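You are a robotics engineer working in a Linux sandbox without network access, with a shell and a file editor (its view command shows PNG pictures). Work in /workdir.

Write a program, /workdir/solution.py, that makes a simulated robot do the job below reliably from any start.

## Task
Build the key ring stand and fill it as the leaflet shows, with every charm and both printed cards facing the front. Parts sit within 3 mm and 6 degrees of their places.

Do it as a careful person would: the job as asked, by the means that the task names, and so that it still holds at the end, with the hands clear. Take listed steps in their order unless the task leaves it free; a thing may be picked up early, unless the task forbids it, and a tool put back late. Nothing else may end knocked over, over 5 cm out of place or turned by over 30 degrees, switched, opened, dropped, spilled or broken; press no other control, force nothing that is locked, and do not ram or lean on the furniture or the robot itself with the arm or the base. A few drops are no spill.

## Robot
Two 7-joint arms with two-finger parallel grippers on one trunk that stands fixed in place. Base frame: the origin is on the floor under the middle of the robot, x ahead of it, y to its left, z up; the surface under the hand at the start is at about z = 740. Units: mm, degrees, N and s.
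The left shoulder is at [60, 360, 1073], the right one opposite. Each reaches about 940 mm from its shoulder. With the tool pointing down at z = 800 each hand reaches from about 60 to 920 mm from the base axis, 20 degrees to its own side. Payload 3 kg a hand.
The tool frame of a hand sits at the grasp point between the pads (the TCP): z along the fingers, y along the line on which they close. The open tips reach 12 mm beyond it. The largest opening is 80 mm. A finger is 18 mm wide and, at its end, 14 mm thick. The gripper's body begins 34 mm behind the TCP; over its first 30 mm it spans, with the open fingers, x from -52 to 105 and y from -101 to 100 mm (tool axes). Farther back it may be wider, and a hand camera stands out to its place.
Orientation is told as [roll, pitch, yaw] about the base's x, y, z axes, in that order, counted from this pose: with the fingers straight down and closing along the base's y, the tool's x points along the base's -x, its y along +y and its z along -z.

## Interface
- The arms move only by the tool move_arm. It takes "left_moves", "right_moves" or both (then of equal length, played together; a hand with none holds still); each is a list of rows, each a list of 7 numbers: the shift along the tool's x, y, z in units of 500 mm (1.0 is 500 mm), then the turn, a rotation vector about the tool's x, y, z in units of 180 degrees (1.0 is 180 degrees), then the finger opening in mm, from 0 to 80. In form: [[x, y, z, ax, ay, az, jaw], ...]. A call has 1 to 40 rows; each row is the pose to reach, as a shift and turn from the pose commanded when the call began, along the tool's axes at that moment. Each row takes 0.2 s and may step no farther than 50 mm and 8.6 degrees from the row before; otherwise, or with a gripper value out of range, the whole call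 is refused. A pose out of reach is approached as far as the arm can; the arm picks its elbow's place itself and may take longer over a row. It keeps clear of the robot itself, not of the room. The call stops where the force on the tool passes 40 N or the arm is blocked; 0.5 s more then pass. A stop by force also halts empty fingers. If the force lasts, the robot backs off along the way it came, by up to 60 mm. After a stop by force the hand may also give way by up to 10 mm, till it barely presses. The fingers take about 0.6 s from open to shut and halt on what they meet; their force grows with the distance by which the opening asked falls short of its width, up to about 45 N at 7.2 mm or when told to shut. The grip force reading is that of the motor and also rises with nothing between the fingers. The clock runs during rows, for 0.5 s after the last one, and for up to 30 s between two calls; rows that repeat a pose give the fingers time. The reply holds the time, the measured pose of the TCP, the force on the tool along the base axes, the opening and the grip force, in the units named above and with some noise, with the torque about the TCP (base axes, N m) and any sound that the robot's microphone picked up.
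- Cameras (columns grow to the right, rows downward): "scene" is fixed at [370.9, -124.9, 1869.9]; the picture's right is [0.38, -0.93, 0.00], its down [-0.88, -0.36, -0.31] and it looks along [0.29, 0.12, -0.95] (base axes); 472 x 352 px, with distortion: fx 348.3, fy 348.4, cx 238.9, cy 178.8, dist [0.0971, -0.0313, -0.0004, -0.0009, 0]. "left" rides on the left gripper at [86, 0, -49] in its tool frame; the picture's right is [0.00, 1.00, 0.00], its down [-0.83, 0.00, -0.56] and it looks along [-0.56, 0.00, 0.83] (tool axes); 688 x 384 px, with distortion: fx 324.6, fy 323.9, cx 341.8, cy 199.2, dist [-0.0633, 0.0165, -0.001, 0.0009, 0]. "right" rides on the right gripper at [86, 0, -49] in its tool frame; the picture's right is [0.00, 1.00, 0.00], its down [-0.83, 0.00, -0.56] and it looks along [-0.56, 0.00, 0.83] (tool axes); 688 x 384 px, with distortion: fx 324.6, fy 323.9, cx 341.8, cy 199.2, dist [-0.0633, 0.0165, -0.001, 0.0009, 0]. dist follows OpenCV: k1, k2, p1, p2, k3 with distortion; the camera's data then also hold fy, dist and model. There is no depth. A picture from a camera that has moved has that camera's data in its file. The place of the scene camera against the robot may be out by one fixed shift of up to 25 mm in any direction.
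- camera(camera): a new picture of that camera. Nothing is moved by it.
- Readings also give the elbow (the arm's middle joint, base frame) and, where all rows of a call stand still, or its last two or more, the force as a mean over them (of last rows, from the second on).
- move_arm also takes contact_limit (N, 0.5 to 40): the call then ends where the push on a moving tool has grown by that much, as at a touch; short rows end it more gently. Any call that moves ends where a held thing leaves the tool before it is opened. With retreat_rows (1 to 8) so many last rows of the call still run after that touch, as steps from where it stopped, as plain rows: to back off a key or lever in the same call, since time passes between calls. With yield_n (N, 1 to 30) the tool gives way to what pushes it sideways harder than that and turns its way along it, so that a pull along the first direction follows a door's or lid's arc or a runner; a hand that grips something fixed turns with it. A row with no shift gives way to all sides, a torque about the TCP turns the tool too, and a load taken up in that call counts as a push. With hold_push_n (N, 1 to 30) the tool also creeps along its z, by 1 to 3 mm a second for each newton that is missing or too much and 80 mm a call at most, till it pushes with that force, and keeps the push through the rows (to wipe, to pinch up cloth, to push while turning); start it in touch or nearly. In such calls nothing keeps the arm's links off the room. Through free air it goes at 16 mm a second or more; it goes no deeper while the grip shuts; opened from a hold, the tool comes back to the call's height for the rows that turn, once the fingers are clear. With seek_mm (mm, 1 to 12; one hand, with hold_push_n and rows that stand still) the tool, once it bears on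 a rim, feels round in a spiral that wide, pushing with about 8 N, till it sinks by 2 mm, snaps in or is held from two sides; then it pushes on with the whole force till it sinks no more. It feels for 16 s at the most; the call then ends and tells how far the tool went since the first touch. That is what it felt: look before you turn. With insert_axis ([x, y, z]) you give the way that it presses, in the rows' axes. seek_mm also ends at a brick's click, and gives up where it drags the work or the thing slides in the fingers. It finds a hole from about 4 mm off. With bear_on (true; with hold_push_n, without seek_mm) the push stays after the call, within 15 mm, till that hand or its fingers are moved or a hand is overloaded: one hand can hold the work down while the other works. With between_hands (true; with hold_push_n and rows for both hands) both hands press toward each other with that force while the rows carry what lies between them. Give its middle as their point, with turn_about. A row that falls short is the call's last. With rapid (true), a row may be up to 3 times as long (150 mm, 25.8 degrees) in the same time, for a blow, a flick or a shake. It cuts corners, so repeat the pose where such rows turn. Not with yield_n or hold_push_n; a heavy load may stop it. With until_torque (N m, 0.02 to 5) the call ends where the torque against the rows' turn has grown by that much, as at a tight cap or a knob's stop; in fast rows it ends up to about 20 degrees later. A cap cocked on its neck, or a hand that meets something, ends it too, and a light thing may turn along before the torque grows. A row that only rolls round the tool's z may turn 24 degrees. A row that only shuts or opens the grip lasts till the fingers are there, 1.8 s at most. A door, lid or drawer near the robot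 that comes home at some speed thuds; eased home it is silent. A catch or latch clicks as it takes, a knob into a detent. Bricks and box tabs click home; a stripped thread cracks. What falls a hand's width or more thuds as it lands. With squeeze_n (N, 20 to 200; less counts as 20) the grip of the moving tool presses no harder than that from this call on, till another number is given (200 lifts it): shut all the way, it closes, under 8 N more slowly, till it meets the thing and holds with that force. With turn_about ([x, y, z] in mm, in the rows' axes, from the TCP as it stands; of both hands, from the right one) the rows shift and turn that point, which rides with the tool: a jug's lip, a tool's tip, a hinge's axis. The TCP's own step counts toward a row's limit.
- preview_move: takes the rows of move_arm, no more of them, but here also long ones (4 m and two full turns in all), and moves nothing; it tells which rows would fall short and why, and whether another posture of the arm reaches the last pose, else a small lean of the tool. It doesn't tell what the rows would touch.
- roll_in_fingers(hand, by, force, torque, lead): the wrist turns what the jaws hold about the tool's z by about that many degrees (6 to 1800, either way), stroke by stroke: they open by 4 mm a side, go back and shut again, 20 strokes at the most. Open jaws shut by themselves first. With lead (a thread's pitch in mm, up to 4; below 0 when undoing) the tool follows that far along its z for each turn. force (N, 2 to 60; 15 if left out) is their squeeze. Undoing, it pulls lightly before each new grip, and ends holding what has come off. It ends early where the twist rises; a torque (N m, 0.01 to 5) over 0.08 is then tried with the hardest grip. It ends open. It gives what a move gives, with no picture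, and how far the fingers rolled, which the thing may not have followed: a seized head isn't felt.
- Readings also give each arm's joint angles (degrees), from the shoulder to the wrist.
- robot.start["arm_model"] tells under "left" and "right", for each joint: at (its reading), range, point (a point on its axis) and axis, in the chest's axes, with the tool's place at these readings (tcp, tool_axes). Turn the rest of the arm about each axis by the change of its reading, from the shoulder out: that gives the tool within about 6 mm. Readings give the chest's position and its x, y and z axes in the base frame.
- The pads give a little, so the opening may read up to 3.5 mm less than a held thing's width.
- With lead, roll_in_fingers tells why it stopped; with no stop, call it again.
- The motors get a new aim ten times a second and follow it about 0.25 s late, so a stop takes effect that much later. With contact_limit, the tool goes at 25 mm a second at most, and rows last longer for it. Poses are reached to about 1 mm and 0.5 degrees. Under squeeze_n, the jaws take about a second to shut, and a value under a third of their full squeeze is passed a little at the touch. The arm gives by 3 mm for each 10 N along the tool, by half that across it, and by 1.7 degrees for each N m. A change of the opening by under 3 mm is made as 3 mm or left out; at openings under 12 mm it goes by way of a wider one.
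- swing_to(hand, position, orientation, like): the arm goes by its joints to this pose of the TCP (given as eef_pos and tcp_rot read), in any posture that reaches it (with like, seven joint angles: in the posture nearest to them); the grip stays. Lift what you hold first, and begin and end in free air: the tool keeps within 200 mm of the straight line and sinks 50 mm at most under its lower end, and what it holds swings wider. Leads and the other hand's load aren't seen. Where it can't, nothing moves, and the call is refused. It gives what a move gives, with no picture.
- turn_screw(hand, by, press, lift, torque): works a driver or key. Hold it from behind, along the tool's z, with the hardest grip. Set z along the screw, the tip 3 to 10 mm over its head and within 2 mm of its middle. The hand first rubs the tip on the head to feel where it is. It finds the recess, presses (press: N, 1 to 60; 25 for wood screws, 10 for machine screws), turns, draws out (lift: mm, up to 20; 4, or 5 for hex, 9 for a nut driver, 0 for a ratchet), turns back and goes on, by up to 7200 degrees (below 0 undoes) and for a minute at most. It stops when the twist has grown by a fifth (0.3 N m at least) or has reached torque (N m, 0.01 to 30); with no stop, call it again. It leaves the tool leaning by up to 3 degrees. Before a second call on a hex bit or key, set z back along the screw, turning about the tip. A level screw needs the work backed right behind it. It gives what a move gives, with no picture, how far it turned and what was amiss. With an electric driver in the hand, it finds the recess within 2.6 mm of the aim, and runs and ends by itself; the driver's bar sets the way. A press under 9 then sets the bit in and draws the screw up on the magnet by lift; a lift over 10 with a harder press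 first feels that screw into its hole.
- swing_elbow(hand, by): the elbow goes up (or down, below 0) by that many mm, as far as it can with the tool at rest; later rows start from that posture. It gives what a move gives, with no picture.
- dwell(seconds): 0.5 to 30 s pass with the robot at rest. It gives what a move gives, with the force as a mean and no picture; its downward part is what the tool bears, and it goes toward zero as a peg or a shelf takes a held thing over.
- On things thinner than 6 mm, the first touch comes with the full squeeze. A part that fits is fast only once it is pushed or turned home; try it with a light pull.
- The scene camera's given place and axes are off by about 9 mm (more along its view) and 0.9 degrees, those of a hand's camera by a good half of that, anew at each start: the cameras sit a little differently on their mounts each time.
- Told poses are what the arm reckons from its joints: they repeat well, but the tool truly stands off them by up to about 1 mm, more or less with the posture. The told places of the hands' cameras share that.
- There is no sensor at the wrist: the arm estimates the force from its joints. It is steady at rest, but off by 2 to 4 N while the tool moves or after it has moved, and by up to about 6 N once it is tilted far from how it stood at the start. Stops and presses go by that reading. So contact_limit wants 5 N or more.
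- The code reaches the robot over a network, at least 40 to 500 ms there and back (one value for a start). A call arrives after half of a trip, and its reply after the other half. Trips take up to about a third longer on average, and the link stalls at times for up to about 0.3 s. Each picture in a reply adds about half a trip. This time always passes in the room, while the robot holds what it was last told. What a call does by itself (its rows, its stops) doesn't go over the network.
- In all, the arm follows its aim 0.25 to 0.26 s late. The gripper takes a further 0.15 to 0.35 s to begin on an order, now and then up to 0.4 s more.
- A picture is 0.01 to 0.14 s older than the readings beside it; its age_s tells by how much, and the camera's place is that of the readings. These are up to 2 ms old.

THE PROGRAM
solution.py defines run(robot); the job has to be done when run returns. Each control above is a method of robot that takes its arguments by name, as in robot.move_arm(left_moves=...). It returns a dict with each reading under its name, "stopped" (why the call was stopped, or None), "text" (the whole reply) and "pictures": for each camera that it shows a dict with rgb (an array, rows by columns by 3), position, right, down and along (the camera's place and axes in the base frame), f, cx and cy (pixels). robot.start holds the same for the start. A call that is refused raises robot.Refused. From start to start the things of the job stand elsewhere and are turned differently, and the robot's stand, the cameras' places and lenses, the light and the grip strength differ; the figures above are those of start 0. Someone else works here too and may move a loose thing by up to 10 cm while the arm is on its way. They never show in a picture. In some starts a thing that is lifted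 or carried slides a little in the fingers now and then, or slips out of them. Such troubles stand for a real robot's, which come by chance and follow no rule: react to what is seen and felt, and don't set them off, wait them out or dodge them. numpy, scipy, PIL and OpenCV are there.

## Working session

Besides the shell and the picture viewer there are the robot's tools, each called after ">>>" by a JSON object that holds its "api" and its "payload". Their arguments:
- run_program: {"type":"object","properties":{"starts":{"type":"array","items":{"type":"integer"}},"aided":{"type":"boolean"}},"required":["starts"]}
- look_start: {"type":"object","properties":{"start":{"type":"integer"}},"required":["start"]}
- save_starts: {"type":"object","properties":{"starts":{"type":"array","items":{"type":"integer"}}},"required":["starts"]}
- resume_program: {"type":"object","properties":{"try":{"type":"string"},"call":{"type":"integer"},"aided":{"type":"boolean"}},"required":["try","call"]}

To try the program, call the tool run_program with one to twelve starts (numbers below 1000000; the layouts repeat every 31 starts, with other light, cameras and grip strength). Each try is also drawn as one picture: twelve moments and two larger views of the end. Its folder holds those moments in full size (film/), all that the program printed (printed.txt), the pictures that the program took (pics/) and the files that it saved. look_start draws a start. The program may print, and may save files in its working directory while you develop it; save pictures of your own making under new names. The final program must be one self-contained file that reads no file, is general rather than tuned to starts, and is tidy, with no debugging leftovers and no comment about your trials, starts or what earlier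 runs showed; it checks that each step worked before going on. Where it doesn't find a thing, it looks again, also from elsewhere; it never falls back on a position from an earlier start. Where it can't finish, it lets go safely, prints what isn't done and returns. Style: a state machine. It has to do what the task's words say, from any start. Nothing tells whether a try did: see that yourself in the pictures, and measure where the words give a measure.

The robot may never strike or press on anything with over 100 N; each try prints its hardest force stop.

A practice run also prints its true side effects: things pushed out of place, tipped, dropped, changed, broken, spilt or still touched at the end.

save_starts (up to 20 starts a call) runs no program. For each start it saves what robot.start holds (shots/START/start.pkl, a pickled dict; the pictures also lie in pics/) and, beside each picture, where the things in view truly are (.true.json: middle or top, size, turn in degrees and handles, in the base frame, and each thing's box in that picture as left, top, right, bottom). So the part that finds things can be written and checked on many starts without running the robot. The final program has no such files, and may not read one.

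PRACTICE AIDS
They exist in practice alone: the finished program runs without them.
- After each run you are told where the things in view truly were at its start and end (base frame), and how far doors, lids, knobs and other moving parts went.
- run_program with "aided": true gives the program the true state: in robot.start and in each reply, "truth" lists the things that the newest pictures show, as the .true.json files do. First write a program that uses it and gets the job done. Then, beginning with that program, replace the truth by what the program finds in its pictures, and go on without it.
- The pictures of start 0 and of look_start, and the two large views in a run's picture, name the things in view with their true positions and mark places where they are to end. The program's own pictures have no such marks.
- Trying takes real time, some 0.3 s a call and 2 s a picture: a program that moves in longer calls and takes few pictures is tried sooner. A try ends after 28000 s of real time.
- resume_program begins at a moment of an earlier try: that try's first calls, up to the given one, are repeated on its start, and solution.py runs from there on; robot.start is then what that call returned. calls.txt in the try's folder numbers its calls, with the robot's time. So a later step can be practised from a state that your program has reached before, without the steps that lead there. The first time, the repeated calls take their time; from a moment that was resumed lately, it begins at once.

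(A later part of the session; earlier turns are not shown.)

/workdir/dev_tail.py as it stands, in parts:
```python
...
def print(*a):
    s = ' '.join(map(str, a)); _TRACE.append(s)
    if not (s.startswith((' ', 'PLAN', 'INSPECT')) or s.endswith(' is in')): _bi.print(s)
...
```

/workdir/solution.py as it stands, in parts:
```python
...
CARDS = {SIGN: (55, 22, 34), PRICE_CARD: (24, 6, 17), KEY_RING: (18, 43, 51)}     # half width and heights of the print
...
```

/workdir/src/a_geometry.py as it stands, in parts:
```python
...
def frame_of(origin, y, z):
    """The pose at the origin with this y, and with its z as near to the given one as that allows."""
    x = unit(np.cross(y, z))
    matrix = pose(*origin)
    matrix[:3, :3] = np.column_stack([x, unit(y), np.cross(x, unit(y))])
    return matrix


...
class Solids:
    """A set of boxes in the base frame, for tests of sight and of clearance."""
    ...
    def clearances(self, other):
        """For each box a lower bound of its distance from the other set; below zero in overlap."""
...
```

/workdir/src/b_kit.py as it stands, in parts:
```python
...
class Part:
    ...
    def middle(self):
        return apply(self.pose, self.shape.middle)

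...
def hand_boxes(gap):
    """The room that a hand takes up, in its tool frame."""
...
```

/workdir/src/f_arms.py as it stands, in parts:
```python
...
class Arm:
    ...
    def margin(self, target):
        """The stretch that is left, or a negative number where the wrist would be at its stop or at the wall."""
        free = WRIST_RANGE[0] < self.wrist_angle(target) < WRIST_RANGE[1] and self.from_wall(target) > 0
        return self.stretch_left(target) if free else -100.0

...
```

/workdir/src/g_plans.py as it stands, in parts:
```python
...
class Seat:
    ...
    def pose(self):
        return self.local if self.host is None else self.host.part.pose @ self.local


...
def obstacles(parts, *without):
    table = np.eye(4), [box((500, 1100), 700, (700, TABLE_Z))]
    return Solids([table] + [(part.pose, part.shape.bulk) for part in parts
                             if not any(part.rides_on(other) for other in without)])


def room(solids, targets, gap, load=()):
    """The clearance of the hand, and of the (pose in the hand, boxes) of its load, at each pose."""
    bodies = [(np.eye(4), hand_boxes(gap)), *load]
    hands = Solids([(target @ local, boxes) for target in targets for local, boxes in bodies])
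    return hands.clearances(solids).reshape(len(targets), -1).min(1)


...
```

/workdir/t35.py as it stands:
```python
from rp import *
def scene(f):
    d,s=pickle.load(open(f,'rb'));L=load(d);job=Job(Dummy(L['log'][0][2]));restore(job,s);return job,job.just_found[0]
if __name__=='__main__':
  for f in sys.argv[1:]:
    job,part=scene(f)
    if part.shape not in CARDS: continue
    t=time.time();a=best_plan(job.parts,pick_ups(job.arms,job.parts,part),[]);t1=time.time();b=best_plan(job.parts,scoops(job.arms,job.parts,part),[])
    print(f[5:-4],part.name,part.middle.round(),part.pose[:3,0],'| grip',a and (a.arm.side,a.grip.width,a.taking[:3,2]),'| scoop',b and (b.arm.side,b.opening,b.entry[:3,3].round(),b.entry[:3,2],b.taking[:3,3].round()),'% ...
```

```bash
cd /workdir; cat > t36.py <<'E'
from t35 import *
names=['f']*6+['body','bump','cam','brk','wrist','top']
def why(job,part,T,gap):
    H=Solids([(T,hand_boxes(gap))]);best=(99,)
    for p in job.parts:
        if p is not part:
            c=H.clearances(Solids([(p.pose,p.shape.bulk)]))
            if c.min()<best[0]: best=(round(float(c.min()),1),names[c.argmin()],p.name)
    return best
if __name__=='__main__':
  job,card=scene(sys.argv[1]);parts=job.parts
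  print([(p.name,p.middle.round().tolist()) for p in parts if p.shape in CARDS and np.linalg.norm(p.middle-card.middle)<130])
  corners, solids, itself = card.shape.boxes[0], obstacles(parts, card), Solids([(card.pose, card.shape.bulk)])
  half, up = np.ptp(corners, axis=0) / 2, np.sign(card.pose[2, 0]) * np.eye(3)[0]
  for outward in (*np.eye(3)[1:], *-np.eye(3)[1:]):
        edge = frame_of(corners.mean(0) + outward * half - up, up, -outward)
        length, span = 2 * np.abs(outward) @ half, np.abs(edge[:3, 0]) @ half - 8
        lying = card.pose @ edge
        slope, askew = np.degrees([np.arctan2(-lying[2, 2], lying[2, 1]), np.arcsin(lying[2, 0])])
        print('edge',lying[:3,3].round(),'slope',round(slope),'askew',round(askew));R=[]
        for lean, aside, twist, opening, turn in itertools.product((26, 18, 10), np.linspace(-span, span, 5), askew*np.array([1,-1,0,2]), (18, 30), (0, 180)):
            rise = 90 - lean - slope
            def hand(lifted, inward, bite, off_pad=opening / 2):
                return (lying @ pose(z=length, roll=lifted) @ pose(aside, 0, inward - length, roll=rise - lifted)@ pose(0, off_pad, pitch=twist) @ pose(z=bite - 12, yaw=turn))
            T=hand(0,-4,4);R.append((room(solids,[T],opening)[0],lean,round(aside),round(twist),opening,turn,T))
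        for r in sorted(R,key=lambda r:-r[0])[:3]: print('   ',r[1:-1],why(job,card,r[-1],r[4]),'self',room(itself,[r[-1]],r[4]).round(1),r[-1][:3,2],[round(a.margin(r[-1])) for a in job.arms])
E
for s in 028_start109_185 026_start74_207 024_start74_5; do python t36.py v/sc_$s.pkl; done
```

```text
[('sign', [783.0, 323.0, 764.0]), ('white', [663.0, 302.0, 791.0]), ('blue', [738.0, 238.0, 792.0]), ('red', [738.0, 302.0, 792.0]), ('yellow', [738.0, 366.0, 792.0])]
edge [784. 258. 763.] slope 0 askew -19
    (10, 0, 19, 30, 0) (1.1, 'f', 'card rack') self [-3.3] [-0.01  0.16 -0.99] [66, -136]
    (10, 0, 19, 18, 0) (1.1, 'f', 'card rack') self [-5.5] [-0.01  0.16 -0.99] [64, -133]
    (18, 0, 19, 18, 0) (-0.6, 'f', 'card rack') self [-2.8] [-0.02  0.29 -0.96] [56, -119]
edge [809. 323. 772.] slope 19 askew 0
    (10, 57, 0, 18, 180) (-2.0, 'f', 'card rack') self [3.3] [-0.17 -0.   -0.98] [15, -100]
    (10, 57, 0, 30, 180) (-2.0, 'f', 'card rack') self [3.5] [-0.17 -0.   -0.98] [21, -100]
    (10, 57, 0, 18, 0) (-2.0, 'f', 'card rack') self [3.3] [-0.17 -0.   -0.98] [15, -199]
edge [783. 388. 763.] slope 0 askew 19
    (10, 10, -19, 18, 180) (2.4, 'f', 'card rack') self [-5.5] [-0.   -0.16 -0.99] [66, -266]
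    (10, 10, -19, 30, 180) (2.4, 'f', 'card rack') self [-3.5] [-0.   -0.16 -0.99] [67, -261]
    (10, 10, -19, 18, 0) (2.2, 'bump', 'yellow') self [-5.5] [-0.   -0.16 -0.99] [66, -266]
edge [757. 323. 754.] slope -19 askew 0
    (10, -57, 0, 30, 0) (-14.1, 'body', 'blue') self [-10.1] [ 0.17 -0.01 -0.98] [116, -100]
    (10, -57, 0, 30, 180) (-14.1, 'body', 'blue') self [-10.1] [ 0.17 -0.01 -0.98] [116, -121]
    (10, -57, 0, 18, 0) (-14.1, 'body', 'blue') self [-11.1] [ 0.17 -0.01 -0.98] [121, -100]
[('blue', [587.0, 124.0, 791.0]), ('white', [635.0, 126.0, 776.0]), ('red', [662.0, 123.0, 791.0]), ('yellow', [662.0, 187.0, 791.0]), ('white', [663.0, 251.0, 791.0]), ('white', [737.0, 123.0, 792.0]), ('blue', [737.0, 187.0, 792.0])]
edge [635. 149. 775.] slope -1 askew 37
    (18, 12, 0, 30, 180) (0.7, 'body', 'yellow') self [-1.5] [ 0.57 -0.29 -0.76] [265, 67]
    (18, 12, 0, 18, 180) (0.5, 'f', 'red') self [-3.5] [ 0.57 -0.29 -0.76] [265, 62]
    (10, 12, 0, 30, 180) (-0.1, 'f', 'red') self [-4.3] [ 0.59 -0.16 -0.79] [262, 87]
edge [662. 127. 795.] slope 37 askew 1
    (10, 15, -1, 18, 0) (1.7, 'f', 'red') self [2.8] [-0.17 -0.   -0.98] [-100, 14]
    (10, 15, -1, 18, 180) (1.7, 'f', 'red') self [2.8] [-0.17 -0.   -0.98] [123, -100]
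    (10, 15, -1, 30, 0) (1.7, 'f', 'red') self [2.8] [-0.17 -0.   -0.98] [-100, 18]
edge [636. 103. 776.] slope 1 askew -37
    (10, -25, 0, 30, 0) (-9.4, 'body', 'rail') self [-3.2] [ 0.58  0.19 -0.79] [230, 132]
    (10, -25, 0, 18, 0) (-10.2, 'body', 'rail') self [-4.] [ 0.58  0.19 -0.79] [226, 135]
    (10, 12, 37, 30, 0) (-12.0, 'body', 'side') self [-9.4] [-0.01  0.14 -0.99] [170, 80]
edge [609. 126. 756.] slope -37 askew -1
    (26, 15, -2, 30, 0) (-24.9, 'body', 'blue') self [-9.5] [ 0.44 -0.04 -0.9 ] [261, -100]
    (26, 15, -2, 30, 180) (-24.9, 'body', 'blue') self [-9.5] [ 0.44 -0.04 -0.9 ] [-100, 98]
    (26, 15, -2, 18, 0) (-24.9, 'body', 'blue') self [-11.7] [ 0.44 -0.04 -0.9 ] [265, -100]
[('yellow', [663.0, 188.0, 792.0]), ('blue', [693.0, 154.0, 766.0])]
edge [671. 153. 774.] slope 23 askew -2
    (10, -25, 2, 30, 0) (1.7, 'f', 'card rack') self [3.3] [ 0.17  0.01 -0.98] [166, -100]
    (10, -25, 2, 18, 0) (1.7, 'f', 'card rack') self [3.3] [ 0.17  0.01 -0.98] [171, -100]
    (10, -25, 0, 18, 0) (1.4, 'f', 'card rack') self [3.3] [ 0.18 -0.03 -0.98] [174, -100]
edge [694. 121. 767.] slope 2 askew 23
    (10, -15, 23, 30, 0) (-7.5, 'body', 'base') self [-2.7] [-0.72  0.13 -0.68] [-71, -146]
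    (10, -15, 23, 18, 0) (-8.5, 'body', 'base') self [-5.2] [-0.72  0.13 -0.68] [-73, -143]
    (10, -7, 23, 30, 0) (-13.3, 'body', 'side') self [-2.7] [-0.72  0.13 -0.68] [-64, -139]
edge [714. 155. 756.] slope -23 askew 2
    (10, 25, -2, 18, 180) (-7.0, 'f', 'card rack') self [-10.8] [-0.17 -0.01 -0.98] [75, -100]
    (10, 25, -2, 30, 180) (-7.0, 'f', 'card rack') self [-8.1] [-0.17 -0.01 -0.98] [81, -100]
    (10, 25, 0, 18, 180) (-7.0, 'f', 'card rack') self [-10.5] [-0.17 -0.05 -0.98] [78, -100]
edge [690. 187. 764.] slope -2 askew -23
    (10, 0, 23, 18, 180) (1.9, 'f', 'card rack') self [-6.7] [ 0.01 -0.16 -0.99] [153, -51]
    (10, 0, 23, 30, 180) (1.9, 'f', 'card rack') self [-5.1] [ 0.01 -0.16 -0.99] [151, -47]
    (18, 0, 23, 18, 180) (0.2, 'f', 'card rack') self [-4.1] [ 0.03 -0.28 -0.96] [160, -68]
```

```bash
cd /workdir && wc -l src/* && cat src/a_geometry.py src/b_kit.py
```

```text
   173 src/a_geometry.py
    97 src/b_kit.py
   180 src/c_vision.py
   146 src/d_search.py
   163 src/e_stray.py
   168 src/f_arms.py
   420 src/g_plans.py
   684 src/j_job.py
  2031 total
"""Builds the key ring stand and fills it in the order of the leaflet.

The hand cameras are calibrated on the kit, and every part is measured by fitting its edges just
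before it is taken and just before it is set in. Units: mm, degrees; poses are 4 x 4 matrices.
"""
import itertools
from dataclasses import dataclass, replace
from enum import Enum
from functools import cache, cached_property

import cv2
import numpy as np
from scipy.ndimage import gaussian_filter1d
from scipy.optimize import least_squares, linear_sum_assignment
from scipy.spatial import KDTree
from scipy.spatial.transform import Rotation


# ------------------------------------------------------------------------------------ geometry

def pose(x=0.0, y=0.0, z=0.0, roll=0.0, pitch=0.0, yaw=0.0):
    matrix = np.eye(4)
    matrix[:3, :3] = Rotation.from_euler("xyz", [roll, pitch, yaw], degrees=True).as_matrix()
    matrix[:3, 3] = x, y, z
    return matrix


def from_vector(vector):
    """The pose made of a shift and a rotation vector."""
    matrix = pose(*vector[:3])
    matrix[:3, :3] = Rotation.from_rotvec(vector[3:], degrees=True).as_matrix()
    return matrix


def to_vector(matrix):
    return np.r_[matrix[:3, 3], Rotation.from_matrix(matrix[:3, :3]).as_rotvec(degrees=True)]


inv = np.linalg.inv
ENDLESS = 1e6
DOWNWARD = np.diag([-1.0, 1.0, -1.0, 1.0])


def tool(x=0.0, y=0.0, z=0.0, roll=0.0, pitch=0.0, yaw=0.0):
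    """A pose of the tool, counted from fingers straight down."""
    return pose(x, y, z, roll, pitch, yaw) @ DOWNWARD


def raised(matrix, by):
    return pose(z=by) @ matrix


def apply(matrix, points):
    return points @ matrix[:3, :3].T + matrix[:3, 3]


def heading(matrix):
    return np.degrees(np.arctan2(matrix[1, 0], matrix[0, 0]))


def tilt(matrix):
    return np.degrees(np.arccos(np.clip(matrix[2, 2], -1, 1)))


def angle_between(first, second):
    return np.linalg.norm(to_vector(inv(first) @ second)[3:])


def distance_between(first, second):
    return np.linalg.norm((first - second)[:3, 3])


def wrapped(angle):
    return (angle + 180) % 360 - 180


def unit(vectors):
    return vectors / (np.linalg.norm(vectors, axis=-1, keepdims=True) + 1e-12)


def frame_of(origin, y, z):
    """The pose at the origin with this y, and with its z as near to the given one as that allows."""
    x = unit(np.cross(y, z))
    matrix = pose(*origin)
    matrix[:3, :3] = np.column_stack([x, unit(y), np.cross(x, unit(y))])
    return matrix


def box(x, y, z):
    """Low and high corner of a box; a single number is a half width about zero."""
    return np.array([(-span, span) if np.isscalar(span) else span for span in (x, y, z)], float).T


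class Solids:
    """A set of boxes in the base frame, for tests of sight and of clearance."""

    def __init__(self, placed_boxes):
        frames = np.array([frame for frame, boxes in placed_boxes for _ in boxes]).reshape(-1, 4, 4)
        corners = np.array([b for _, boxes in placed_boxes for b in boxes]).reshape(-1, 2, 3)
        self.axes = frames[:, :3, :3]
        self.half = (corners[:, 1] - corners[:, 0]) / 2
        self.centre = np.einsum("nij,nj->ni", self.axes, corners.mean(1)) + frames[:, :3, 3]

    def hide(self, points, eye):
        """Which of the points cannot be seen from the eye."""
        start = np.einsum("nji,nj->ni", self.axes, eye - self.centre)
        rays = np.einsum("nji,pj->pni", self.axes, points - eye, optimize=True) + 1e-9
        middle, spread = -start / rays, self.half / np.abs(rays)
        enter, leave = (middle - spread).max(2), (middle + spread).min(2)
        return ((enter < leave) & (enter < 1) & (enter > 0)).any(1)

    def clearances(self, other):
        """For each box a lower bound of its distance from the other set; below zero in overlap."""
        offset = other.centre[None] - self.centre[:, None]
        turn = np.abs(np.einsum("aji,bjk->abik", self.axes, other.axes, optimize=True))
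        mine = (np.abs(np.einsum("aji,abj->abi", self.axes, offset)) - self.half[:, None]
                - np.einsum("abik,bk->abi", turn, other.half))
        theirs = (np.abs(np.einsum("bji,abj->abi", other.axes, offset)) - other.half[None]
                  - np.einsum("abik,ai->abk", turn, self.half))
        heights = [(np.abs(solids.axes[:, 2]) * solids.half).sum(1) for solids in (self, other)]
        vertical = np.abs(offset[..., 2]) - np.add.outer(*heights)
        return np.max([mine.max(2), theirs.max(2), vertical], axis=0).min(1, initial=np.inf)


class Shape:
    """A rigid thing made of boxes less holes, with points strung along its sharp edges.

    Holes open at its top, some by way of a wider mouth. Lumps take up room and block the view.
    Neither mouths nor lumps have edges worth measuring.
    """

    def __init__(self, boxes, holes=(), mouths=(), lumps=(), spacing=3.0):
        self.boxes, self.hollows, self.bulk = list(boxes), [*holes, *mouths], [*boxes, *lumps]
        strands = [self._strand(corners, axis, ends, spacing, is_hole)
                   for group, is_hole in ((boxes, False), (holes, True))
                   for corners in group for axis in range(3)
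                   for ends in itertools.product((0, 1), repeat=2)]
        self.points, self.along, self.normals, self.widths = map(np.concatenate, zip(*strands))
        self.middle = (self.points.min(0) + self.points.max(0)) / 2
        self.strand = np.repeat(np.arange(len(strands)), [len(strand[0]) for strand in strands])
        self.lookouts = self.points + 0.1 * self.normals.sum(1)
        self.lookouts[self.widths[:, 0] == ENDLESS, 2] = max(high[2] for _, high in boxes) + 0.1

    def contains(self, points):
        def within(group):
            return sum((((points > low) & (points < high)).all(-1) for low, high in group), False)
        return (within(self.boxes) > 0) & (within(self.hollows) == 0)

    def coincide(self, first, second, within):
        """Whether the shape's edges lie in the same places in both poses, be it turned over or not."""
        return KDTree(self.points).query(apply(inv(first) @ second, self.points))[0].max() < within

    def _strand(self, corners, axis, ends, spacing, is_hole):
        """Points of one box edge, its direction, and the normals and widths of its two faces."""
        across = [k for k in range(3) if k != axis]
        low, high = corners[:, axis]
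        count = max(3, int((high - low) / spacing))
        points = np.zeros((count, 3))
        points[:, axis] = low + (np.arange(count) + 1) / (count + 1) * (high - low)
        points[:, across] = corners[ends, across]
        sides = np.array(list(itertools.product((-1, 1), repeat=2)))[:, :, None] * np.eye(3)[across]
        filled = self.contains(points[:, None] + 0.05 * sides.sum(1))
        sharp = filled.sum(1) == 1
        points, inward = points[sharp], sides[filled[sharp].argmax(1)]
        widths = np.full((len(points), 2), ENDLESS)
        if not is_hole:
            steps = np.arange(0.25, 40, 0.5)[:, None]
            for face in (0, 1):
                line = (points + 0.05 * inward[:, face])[:, None] + steps * inward[:, None, 1 - face]
                widths[:, face] = 0.5 * np.cumprod(self.contains(line), axis=1).sum(1)
        return points, np.tile(np.eye(3)[axis], (len(points), 1)), -inward, widths


# ------------------------------------------------------------------------------------- the kit
# The frame of the stand lies in the middle of the base's top, x to the back and y to the left.
# A part has its origin where it meets the rim of its seat; a rail has it on its top.

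TABLE_Z, BOARD_Z = 740.0, 749.0
DECK_Z = BOARD_Z + 20          # top of the base and of the parts holder
SEAT_DEPTH = 12.0              # of every slot and hole
STEPS = ((-48.0, 14.0), (0.0, 42.0), (48.0, 70.0))     # x and height, from the front
COLUMNS = {"yellow": 85.5, "blue": 28.5, "red": -28.5, "white": -85.5}
CARD_COLOURS = {"yellow": (0.50, 0.41, 0.09), "blue": (0.21, 0.33, 0.46),
                "red": (0.66, 0.18, 0.16), "white": (0.36, 0.34, 0.30)}
RACK_TOP = BOARD_Z + 19
RACK_ROWS = (-112.5, -37.5, 37.5, 112.5)
RACK_COLUMNS = (-96.0, -32.0, 32.0, 96.0)


def slot(x, y, across, along, heights=(-SEAT_DEPTH, 0)):
    return box((x - across / 2, x + across / 2), (y - along / 2, y + along / 2), heights)


BOARD = Shape([box(165, 439, (TABLE_Z - BOARD_Z, 0))], spacing=2.0)     # the whole kit is laid out on it
BASE = Shape([box(102, 125, (-20, 0))],
             [slot(0, 85, 81, 10), slot(0, -85, 81, 10), slot(82, 0, 17, 17), slot(-88, 0, 3.2, 61.5)])
BASE_FEET = np.array(list(itertools.product((-82.0, 82.0), (-105.0, 105.0), [-20.0])))
SIDE = Shape([box(40, 4.5, (-SEAT_DEPTH, 0))]
             + [box((max(x - 24, -68), min(x + 24, 68)), 4.5, (0, top)) for x, top in STEPS]
             + [box((x - 6, x + 6), 4.5, (top, top + 7)) for x, top in STEPS]
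             + [box((x - 4, x + 4), 2.5, (top + 7, top + 9)) for x, top in STEPS], spacing=2.0)
POST = Shape([box(8, 8, (-10, 158)), box(8, 68, (158, 176))], [slot(0, 0, 2.8, 131, (164, 174.5))],
             [slot(0, 0, 5.4, 134, (174.5, 176))], lumps=[box(6, 6, (-SEAT_DEPTH, -10))], spacing=2.0)
RAIL = Shape([box(13, 120, (-24, 0))], [slot(0, y, 2.8, 47, (-SEAT_DEPTH, -1.5)) for y in COLUMNS.values()],
             [slot(0, y, 5.2, 50, (-1.5, 0)) for y in COLUMNS.values()])
SIGN = Shape([box(1, 65, (-SEAT_DEPTH, 43))], spacing=2.0)
PRICE_CARD = Shape([box(1, 30, (-SEAT_DEPTH, 24))], spacing=2.0)
KEY_RING = Shape([box(1, 23, (-SEAT_DEPTH, 54))], spacing=2.0,
                 lumps=[box((-10, -1), 11, (4, 26)), box((-4, -1), 9, (26, 41))])
CARDS = {SIGN: (55, 22, 34), PRICE_CARD: (24, 6, 17), KEY_RING: (18, 43, 51)}     # half width and heights of the print
HOLDER = Shape([box(60, 115, (-20, 0))], [slot(0, 90, 81, 10), slot(0, 20, 81, 10), slot(0, -60, 17, 17)])
RACK_SLOTS = [(RACK_ROWS[3], 50, 131.5), (RACK_ROWS[3], -85, 61.5),
              *((x, y, 47.5) for x in RACK_ROWS[:3] for y in RACK_COLUMNS)]
RACK = Shape([box((x - 11, x + 11), 128, (-19, 0)) for x in RACK_ROWS] + [box(112.5, 128, (-19, -13))],
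             [slot(x, y, 3.2, length, (-10, 0)) for x, y, length in RACK_SLOTS])


def tipped(lean):
    """Tips a part forward about its foot."""
    return pose(z=-SEAT_DEPTH, pitch=-lean) @ pose(z=SEAT_DEPTH)


class Part:
    """A thing that lies loose (no carrier), sits in another thing, or is held by an arm."""

    def __init__(self, name, shape, local, carrier=None, lean=0.0):
        self.name, self.shape = name, shape
        self.origin = None     # the seat or place that it was last taken from
        self.put(local, carrier, lean)

    def put(self, local, carrier, lean=0.0, fallen=False):
        """lean is how far the part tips forward in its slot until the fingers right it."""
        self.local, self.carrier, self.lean, self.fallen = local @ tipped(lean), carrier, lean, fallen

    @property
    def upright(self):
        return self.pose @ tipped(-self.lean)

    @property
    def pose(self):
        return self.local if self.carrier is None else self.carrier.pose @ self.local

    @property
    def middle(self):
        return apply(self.pose, self.shape.middle)

    @property
    def held(self):
        return self.carrier is not None and self.carrier.shape is None

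    def rides_on(self, other):
        carrier = self.carrier
        return self is other or carrier is other or (isinstance(carrier, Part) and carrier.rides_on(other))

    @property
    def root(self):
        return self.carrier.root if isinstance(self.carrier, Part) else self


def hand_boxes(gap):
    """The room that a hand takes up, in its tool frame."""
    half = gap / 2
    fingers = [box(width, sorted((side * half, side * (half + thickness))), height)
               for side in (-1, 1)
               for width, thickness, height in ((9, 14, (-7, 12)), (10.5, 20, (-19, -7)), (10.5, 24, (-34, -19)))]
    return [*fingers, box(19, 101, (-107, -34)), box((-52, -30), 17, (-80, -44)),
            box((76, 106), 14, (-80, -49)), box((19, 91), 9, (-100, -62)),
            box(44, 44, (-260, -108)), box(26, (-90, 101), (-150, -107))]
```

```bash
cd /workdir && cat src/g_plans.py
```

```text
# ------------------------------------------------------------------------------------ planning

CARD_LEAN = 3.2                # key rings tip forward in their slots under the weight of the charm
HOVER = 16.0                   # height over the rim of a seat from which it is looked at
BITES = (7.0, 11.0)            # how far the finger tips may reach onto a fallen part
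MEETING = pose(620, 0, 1110)   # where one hand takes a part from the other
STAND_OFF = 90.0               # how far from there each hand waits
STAND_AT = np.array([660.0, 0.0])
RACK_TO_WALL = 305.0           # the wall on the left
RACK_TO_BOARD = pose(7.4, -300, BOARD_Z - RACK_TOP)


@dataclass(eq=False)
class Seat:
    """A place in the stand: the name of the part that belongs there, and what it sits on."""
    label: str
    wants: str
    local: np.ndarray
    host: "Seat" = None
    depth: float = SEAT_DEPTH
    drop: float = 0.0          # the last stretch, where the hand has no room and the part slides down alone
    by_way_of: "Seat" = None   # where the part can be set down to be gripped anew
    after: tuple = ()          # the seats that are to be filled first
    part: Part = None

    @property
    def pose(self):
        return self.local if self.host is None else self.host.part.pose @ self.local


def leaflet(base):
    """The seats in the leaflet's order.

    The hand needs the room over the rows behind the one that it fills, and the sign leaves the inner
    back slots open from the side only; the outer slots of the middle row serve to change the grip.
    """
    def chained(first, seats):
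        for earlier, later in itertools.pairwise([first, *((seat,) for seat in seats)]):
            later[0].after = earlier
        return seats

    floor = Seat("base", "base", None, part=base)
    uprights = (*(Seat(f"{name} side", "side", pose(0, y), floor) for name, y in (("right", -85), ("left", 85))),
                Seat("post", "post", pose(82, 0, -2), floor, depth=SEAT_DEPTH + 2))
    rails = [Seat(f"rail {row + 1}", "rail", pose(x, 0, top + 24), floor, depth=9) for row, (x, top) in enumerate(STEPS)]
    sign, price = Seat("sign", "sign", pose(z=176), uprights[2]), Seat("price card", "price card", pose(-88), floor, drop=6)
    rings = []
    for inner, outer in (("red", "white"), ("blue", "yellow")):
        half = [Seat(f"{colour} key ring in row {row + 1}", colour, pose(0, COLUMNS[colour]), rails[row])
                for row, colour in ((0, outer), (0, inner), (1, inner), (2, inner), (2, outer), (1, outer))]
        for seat in half[2:5]:
            seat.by_way_of = half[5]
        rings += chained((price,), half)
    return [*uprights, *chained(uprights, [*rails, sign, price]), *sorted(rings, key=lambda seat: seat.host is not rails[0])]


@dataclass(eq=False)
class Grip:
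    """A pose of the tool in a part's frame, the width of what it closes on, and how awkward it is."""
    pose: np.ndarray
    width: float
    cost: float


@dataclass
class Handling:
    """How a kind of part is held: as it is set in, and by which boxes, across which axes, when it has fallen."""
    shape: Shape
    thickness: float
    openings: tuple            # the usual one first
    poses: list                # of the tool, each with its cost
    holds: list
    turns: tuple = (0,)        # turns about z that leave it the same
    circles: tuple = (1.0, 1.7, 2.5)     # radii in which it is led round on a rim that it has met

    @cached_property
    def grips(self):
        return [Grip(place, self.thickness, cost) for place, cost in self.poses]

    @cached_property
    def free_grips(self):
        """All the grips on its holds that keep the hand clear of the rest of it."""
        itself, grips = Solids([(np.eye(4), self.shape.bulk)]), []
        for corners, axis in self.holds:
            width, found = np.ptp(corners[:, axis]), list(grips_round(corners, axis))
            clear = np.min([room(itself, [backed_off(place, by) for place, _ in found], width + 3) for by in (0, 20)], 0)
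            grips += [Grip(place, width, 4 * (1 - share) + np.linalg.norm(place[:3, 3] - self.shape.middle) / 60)
                      for (place, share), clearance in zip(found, clear) if clearance > 1.4]
        return grips


def grips_round(corners, axis):
    """Poses of the tool that close across one axis of a box, each with the share of the pads that lies on it."""
    half, closing = np.ptp(corners, axis=0) / 2, np.eye(3)[axis]
    pads = grid_probes(0, np.linspace(-8, 8, 7), [0], np.linspace(-6.5, 11.5, 10))[:, :3]
    for angle in range(0, 360, 15):
        frame = frame_of(corners.mean(0), closing, np.roll(closing, 1)) @ pose(pitch=angle)
        x, z = frame[:3, 0], frame[:3, 2]
        span = np.abs(x) @ half
        for aside, bite in itertools.product(np.linspace(-span, span, 2 * int(span / 10) + 3)[1:-1], BITES):
            entry = np.max(-(half + np.sign(z) * aside * x) / (np.abs(z) + 1e-9))
            place = frame @ pose(aside, 0, entry + bite - 12)
            share = (np.abs(apply(place, pads) - corners.mean(0)) < half).all(1).mean()
            if share > 0.25:
                yield from ((place @ pose(yaw=turn), share) for turn in (0, 180))


def edge_grips(offsets, z):
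    """Grips from above across a part's x, at these distances from its middle, the camera either way."""
    return [(tool(0, way * offset, z, yaw=yaw), cost + (0.3 if way * yaw > 0 else 0))
            for offset, cost in offsets for way in ((1, -1) if offset else (1,)) for yaw in (-90, 90)]


def leaning_grips(*variants):
    """Grips across a part's x with the wrist toward either end of it and the camera on top."""
    return [(tool(0, way * offset, z, pitch=lean, yaw=way * 90), cost)
            for offset, z, lean, cost in variants for way in (1, -1)]


HANDLING = {handling.shape: handling for handling in (
    Handling(SIDE, 9, (24,), [(tool(-2, 0, 40, pitch=-lean) @ pose(yaw=turn), abs(lean) / 10 + turn / 180)
                              for lean in (0, 10, 20, 30, -10) for turn in (0, 180)],
             [*((corners, 1) for corners in SIDE.boxes[:4]), (box((24, 68), 4.5, (44, 70)), 0),
              (box((-26, -8), 4.5, (-SEAT_DEPTH, 42)), 2), (box((-74, -56), 4.5, (0, 14)), 2)]),
    Handling(POST, 16, (30,), [(tool(0, -25, 168, pitch=lean, yaw=90), abs(lean) / 10) for lean in (0, -10, -20, -30, 10)],
             [(POST.boxes[0], 0), (POST.boxes[0], 1), (POST.boxes[1], 0), (POST.boxes[1], 2)],
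             turns=(0, 180), circles=(3.0, 4.5, 6.0)),
    Handling(RAIL, 26, (38, 31), [(grip, cost + extra) for z, extra in ((-6, 0), (1, 2)) for grip, cost
                                  in edge_grips([(0, 0), (30, 0.5), (55, 1), (80, 1.5), (104, 2), (112, 4)], z)],
             [(RAIL.boxes[0], 0), (RAIL.boxes[0], 2)], turns=(0, 180)),
    Handling(SIGN, 2, (14,), edge_grips([(0, 0), (20, 0.5), (40, 1)], 42)
             + leaning_grips((20, 40, 15, 1.5), (10, 40, 32, 2.5)), [(SIGN.boxes[0], 0)]),
    Handling(PRICE_CARD, 2, (14,), edge_grips([(0, 0), (15, 1)], 29)
             + leaning_grips((15, 27, 15, 1.5), (18, 25, 30, 2.5)), [(PRICE_CARD.boxes[0], 0)]),
    Handling(KEY_RING, 2, (14,), edge_grips([(0, 0), (11, 0.5)], 52.5) + leaning_grips((27, 39, 70, 2)),
             [(KEY_RING.boxes[0], 0), (KEY_RING.bulk[1], 1)]))}


@dataclass
class Plan:
    """One errand: an arm takes a part by a grip, then sets it in a seat or drags its carrier along."""
    arm: Arm
    part: Part
    grip: Grip
    opening: float
    turn: float = 0.0
    seat: Seat = None
    drag: list = None
    sweep: tuple = ()          # the poses by which the open hand stands a fallen card up before it closes
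    attempts: int = 0
    examined: bool = False

    @property
    def handling(self):
        return HANDLING[self.part.shape]

    @property
    def hold(self):
        """The pose of the tool in the part's frame as it is before the turn."""
        return pose(yaw=self.turn) @ self.grip.pose

    @property
    def taking(self):
        return self.sweep[-1] if self.sweep else self.part.upright @ self.hold

    @property
    def entry(self):
        return self.sweep[0] if self.sweep else self.taking

    @property
    def key(self):
        return self.arm, self.part, self.grip, self.turn

    def stations(self):
        """The poses that the hand has to reach with open and with shut fingers."""
        opened, shut = [], []
        if not self.part.held:
            opened += [*(backed_off(self.entry, by) for by in (0, 15, 30)), *self.sweep[1::2]]
            shut += [raised(self.taking, SEAT_DEPTH + HOVER)]
        if self.seat:
            seated = raised(self.seat.pose @ self.grip.pose, self.seat.drop)
            opened += [seated, backed_off(seated, 15)]
            shut += [raised(seated, self.seat.depth + HOVER)]
        return opened, shut


def backed_off(target, by):
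    return target @ pose(z=-by)


def obstacles(parts, *without):
    table = np.eye(4), [box((500, 1100), 700, (700, TABLE_Z))]
    return Solids([table] + [(part.pose, part.shape.bulk) for part in parts
                             if not any(part.rides_on(other) for other in without)])


def room(solids, targets, gap, load=()):
    """The clearance of the hand, and of the (pose in the hand, boxes) of its load, at each pose."""
    bodies = [(np.eye(4), hand_boxes(gap)), *load]
    hands = Solids([(target @ local, boxes) for target in targets for local, boxes in bodies])
    return hands.clearances(solids).reshape(len(targets), -1).min(1)


def merit(clearance, margin, cost):
    """How good a plan is; minus infinity where it cannot be done."""
    if clearance < 1.5 or margin < 3:
        return -np.inf
    return min(clearance, 6) + min(margin, 18) / 4 - cost


def best_plan(parts, options, failed):
    """The best of the (plan, cost) options that can be done, or None; those that have failed come last."""
    best, best_merit, solids = None, -np.inf, cache(lambda part: obstacles(parts, part))
    for plan, cost in options:
        opened, shut = plan.stations()
        margin = min(plan.arm.margin(target) for target in opened + shut)
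        cost += np.linalg.norm(opened[0][:2, 3] - plan.arm.shoulder[:2]) / 1000 + 5 * failed.count(plan.key)
        if merit(np.inf, margin, cost) > best_merit:
            clearance = min(*room(solids(plan.part), opened, plan.opening), *room(solids(plan.part), shut, plan.grip.width))
            if merit(clearance, margin, cost) > best_merit:
                best, best_merit = plan, merit(clearance, margin, cost)
    return best


def transfers(arms, offered, seats):
    """The options for bringing one of the offered parts into one of the seats by a usual grip."""
    for part in offered:
        handling = HANDLING[part.shape]
        for arm, seat, (rank, opening), turn, grip in itertools.product(
                arms, seats, enumerate(handling.openings), handling.turns, handling.grips):
            yield Plan(arm, part, grip, opening, turn, seat), grip.cost + 5 * rank


def pick_ups(arms, parts, part):
    """The options for taking a fallen part by any grip at all."""
    solids = obstacles(parts, part)
    for grip in HANDLING[part.shape].free_grips:
        taking = part.pose @ grip.pose
        if taking[2, 2] < -0.2 and room(solids, [taking], grip.width + 5)[0] > 1.5:
            for arm, (spare, cost) in itertools.product(arms, ((12, 0), (6, 1))):
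                yield Plan(arm, part, grip, grip.width + spare), grip.cost + cost + tilt(taking @ DOWNWARD) / 45


def scoops(arms, parts, card):
    """The options for a card that lies too flat: one pad lifts an edge of it in an arc until it stands between both."""
    corners, solids, itself = card.shape.boxes[0], obstacles(parts, card), Solids([(card.pose, card.shape.bulk)])
    half, up = np.ptp(corners, axis=0) / 2, np.sign(card.pose[2, 0]) * np.eye(3)[0]
    for outward in (*np.eye(3)[1:], *-np.eye(3)[1:]):
        edge = frame_of(corners.mean(0) + outward * half - up, up, -outward)
        length, span = 2 * np.abs(outward) @ half, np.abs(edge[:3, 0]) @ half - 8
        lying = card.pose @ edge
        slope, askew = np.degrees([np.arctan2(-lying[2, 2], lying[2, 1]), np.arcsin(lying[2, 0])])
        for lean, aside, twist, opening, turn in itertools.product(
                (26, 18, 10), np.linspace(-span, span, 5), askew + np.array([0, -18, 18]), (18, 30), (0, 180)):
            rise = 90 - lean - slope

            def hand(lifted, inward, bite, off_pad=opening / 2):
                return (lying @ pose(z=length, roll=lifted) @ pose(aside, 0, inward - length, roll=rise - lifted)
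                        @ pose(0, off_pad, pitch=twist) @ pose(z=bite - 12, yaw=turn))

            bites = np.array([9, 6, 4, 2.5])
            free = (room(solids, [hand(0, inward, bite) for bite in bites for inward in (-4, 3)], opening) > 1.5).reshape(-1, 2).all(1)
            bite = bites[free.argmax()]
            if rise > 0 and free.any() and room(itself, [hand(0, -4, bite)], opening)[0] > 0:
                arc = np.linspace(0, rise, int(rise / 6) + 2)
                sweep = (hand(0, -4, bite), *(hand(lifted, 3 + 2 * lifted / rise, bite) for lifted in arc),
                         hand(rise, 5, 9), hand(rise, 5, 9, 1))
                grip = Grip(edge @ pose(aside, 1, pitch=twist) @ pose(z=-3, yaw=turn), 2, 0)
                cost = 12 / bite + (26 - lean) / 8 + abs(aside) / span + abs(twist) / 20 + abs(askew) / 10 + length / 60
                yield from ((Plan(arm, card, grip, opening, sweep=sweep), cost) for arm in arms)


def settings(plan, seats):
    """The options for setting a held part in by the grip that it is held with, if that is like a usual one."""
    held = inv(plan.part.pose) @ plan.arm.pose
    for seat, turn in itertools.product(seats, plan.handling.turns):
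        grip = Grip(pose(yaw=-turn) @ held, plan.grip.width, 0)
        unlike = min(angle_between(grip.pose, usual.pose) for usual in plan.handling.grips)
        if unlike < 32:
            yield Plan(plan.arm, plan.part, grip, plan.handling.openings[0], turn, seat), unlike / 10


def leaves_room(hold, opening, other):
    """The clearance between a hand that comes or goes at this pose and the other plan's hand."""
    others = Solids([(other.hold, hand_boxes(gap)) for gap in (other.grip.width, other.opening)])
    return room(others, [backed_off(hold, by) for by in (0, 25, 50)], opening).min()


def plan_hand_over(giving, arms, parts, seats, failed):
    """The other hand's grip on a held part: one to set it in with, or else one that leaves room for that."""
    def apart(plan):
        return min(leaves_room(plan.hold, plan.opening, giving), leaves_room(giving.hold, giving.opening, plan))

    part, taker = giving.part, next(arm for arm in arms if arm is not giving.arm)
    options = [(plan, cost + 40 / apart(plan)) for plan, cost in transfers([taker], [part], seats) if apart(plan) > 8]
    direct = best_plan(parts, options, failed)
    final = direct or best_plan(parts, transfers(arms, [part], seats), failed)
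    if direct or not final:
        return direct
    best, best_merit = None, -np.inf
    for grip in giving.handling.free_grips:
        plan = Plan(taker, part, grip, grip.width + 12)
        cost = grip.cost + 5 * failed.count(plan.key)
        if 6 - cost > best_merit:
            value = merit(min(apart(plan), leaves_room(plan.hold, plan.opening, final)) / 5, 3, cost + 0.75)
            best, best_merit = (plan, value) if value > best_merit else (best, best_merit)
    return best


def meetings(giving, taking):
    """Poses of a part in which both hands can hold it, each from its own side; the easiest first."""
    left, right = sorted((giving, taking), key=lambda plan: -plan.arm.sign)
    wrists, middle = [backed_off(plan.hold, WRIST_BEHIND)[:3, 3] for plan in (left, right)], (left.hold + right.hold)[:3, 3] / 2
    between = frame_of(middle, wrists[0] - wrists[1], (wrists[0] + wrists[1]) / 2 - middle + [1e-3, 2e-3, 3e-3])
    found = []
    for pitch, yaw in itertools.product(range(-180, 180, 20), (0, -20, 20)):
        place = MEETING @ pose(yaw=yaw) @ pose(pitch=pitch) @ inv(between)
        hands = [(plan.arm, place @ backed_off(plan.hold, by)) for plan in (left, right) for by in (0, STAND_OFF)]
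        if all(arm.margin(hand) > 10 and hand[0, 2] > -0.3 and hand[2, 2] < 0.3 for arm, hand in hands):
            found.append((sum(hand[2, 2] - hand[0, 2] for arm, hand in hands) + abs(yaw) / 40, place, hands))
    for _, place, hands in sorted(found, key=lambda entry: entry[0]):
        postures = [arm.posture(hand) for arm, hand in hands]
        if all(posture is not None and posture[5] > 20 for posture in postures):
            yield place


def plan_drag(arms, parts, handles, ways):
    """The grip on one of the handles with which their carrier gets farthest along one of the ways."""
    best, best_merit = None, -np.inf
    for part, way in itertools.product(handles, ways):
        handling, carrier = HANDLING[part.shape], part.root
        opening = handling.openings[0]
        standing, passed = obstacles(parts, part), obstacles(parts, carrier)
        for arm, grip in itertools.product(arms, handling.grips):
            taking = part.upright @ grip.pose
            targets = [place @ inv(carrier.pose) @ taking for place in way]
            able = np.array([arm.margin(target) for target in targets]) > 5
            able &= np.abs(np.diff([arm.wrist_angle(target) for target in [taking, *targets]])) < 90
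            count = np.cumprod(able).sum()
            if count and arm.margin(taking) > 5:
                count = np.cumprod(room(passed, targets[:count], opening) > 5).sum()
                value = merit(room(standing, [taking], opening)[0], arm.margin(backed_off(taking, 30)), grip.cost)
                value -= len(way) - count + 10 * (count < len(way))
                if count and value > best_merit:
                    best, best_merit = Plan(arm, part, grip, opening, drag=way[:count]), value
    return best


def level_way(*stations):
    """Level poses a short step apart through stations of (x, y, yaw)."""
    way = []
    for start, end in itertools.pairwise(np.array(stations, float)):
        count = int(np.ceil(max(np.linalg.norm(end[:2] - start[:2]) / 10, abs(end[2] - start[2]) / 4)))
        way += [pose(x, y, DECK_Z, yaw=yaw) for x, y, yaw in np.linspace(start, end, count + 1)[1:]]
    return way


def crowding(base, parts, places, wanted):
    """For each place of the base, how badly it falls short of the wanted distance from other things."""
    others = Solids([(part.pose, part.shape.bulk) for part in parts
                     if not part.rides_on(base) and part.shape is not BOARD])
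    return np.maximum(wanted - Solids([(place, BASE.boxes) for place in places]).clearances(others), 0) ** 2


def overhang(board, places):
    """For each place of the base, how far its feet come too near the front or back edge of the board."""
    feet = np.array([apply(inv(board.pose) @ place, BASE_FEET)[:, 0] for place in places])
    return np.maximum(np.abs(feet).max(1) + 10 - BOARD.boxes[0][1, 0], 0)


def building_site(base, board, parts, arm):
    """A free spot for the base, facing the robot, where the arm that brings the key rings reaches all of it."""
    spots = np.array(list(itertools.product(STAND_AT[0] + np.arange(0, 90, 5.0), np.arange(-110, 40, 5.0))))
    places = [pose(x, y, DECK_Z) for x, y in spots]
    farthest = tool(0, COLUMNS["white"] - 11, 140, yaw=-90)
    shortfall = np.maximum([15 - arm.margin(place @ farthest) for place in places], 0)
    cost = crowding(base, parts, places, 22) / 3 + np.linalg.norm((spots - STAND_AT) * [1.5, 1], axis=1)
    return spots[(cost + 5 * shortfall + 3 * overhang(board, places)).argmin()]


def ways_to_site(base, board, parts, site):
    """The clearest way there: slide to a spot, turn on it, slide on; either way round if that is close."""
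    def trouble(places):
        return crowding(base, parts, places, 10) + overhang(board, places) ** 2

    start, yaw = base.pose[:2, 3], heading(base.pose)
    spots = [start, site, *itertools.product(np.arange(680, 800, 10.0), np.arange(-110, 50, 8.0))]
    options = []
    for first in [yaw] + ([yaw - 360 * np.sign(yaw)] if abs(yaw) > 150 else []):
        turns = [pose(z=DECK_Z, yaw=angle) for angle in np.linspace(first, 0, 16)]
        turning = trouble([pose(*spot) @ turn for spot in spots for turn in turns])
        detours = [np.linalg.norm(spot - start) + np.linalg.norm(spot - site) for spot in np.array(spots)]
        promising = np.argsort(turning.reshape(len(spots), -1).sum(1) + detours)[:8]
        ways = [level_way((*start, first), (*spots[k], first), (*spots[k], 0), (*site, 0)) for k in promising]
        options.append(min(ways, key=lambda way: trouble(way).sum() + 5 * len(way)))
    return options


def plan_route(arm, parts, goal, gap):
    """Legs that take the hand and its load to the goal over everything, no higher than need be."""
    held = [part for part in parts if part.rides_on(arm)]
    load = [(inv(arm.pose) @ part.pose, part.shape.bulk) for part in held]
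    solids, start = obstacles(parts, arm), arm.aim
    ends = room(solids, [start, goal], gap, load)
    best, best_slack = None, -np.inf
    for rise in (None, 0, 20, 40, 65, 90, 120, 150, 185, 220, 260):
        corners = [] if rise is None else [
            arm.within_reach(raised(end, max(start[2, 3], goal[2, 3]) + rise - end[2, 3])) for end in (start, goal)]
        samples = [target for a, b in itertools.pairwise([start, *corners, goal]) for target in arm.between(a, b, 12)]
        gone = np.array([[np.linalg.norm((target - end)[:3, 3]) for end in (start, goal)] for target in samples])
        needed = np.minimum((ends - 1.5 + 0.2 * np.maximum(gone - 20, 0)).min(1), 20)
        slack = (room(solids, samples, gap, load) - needed).min()
        if slack > best_slack + 0.5 or slack >= 0:
            best, best_slack = corners, slack
        if slack >= 0:
            break
    corners = [corner for corner in best if min(np.linalg.norm(corner - end) for end in (start, goal)) > 0.5]
    return [(corner, FAST) for corner in corners] + [(goal, FAST)]
```

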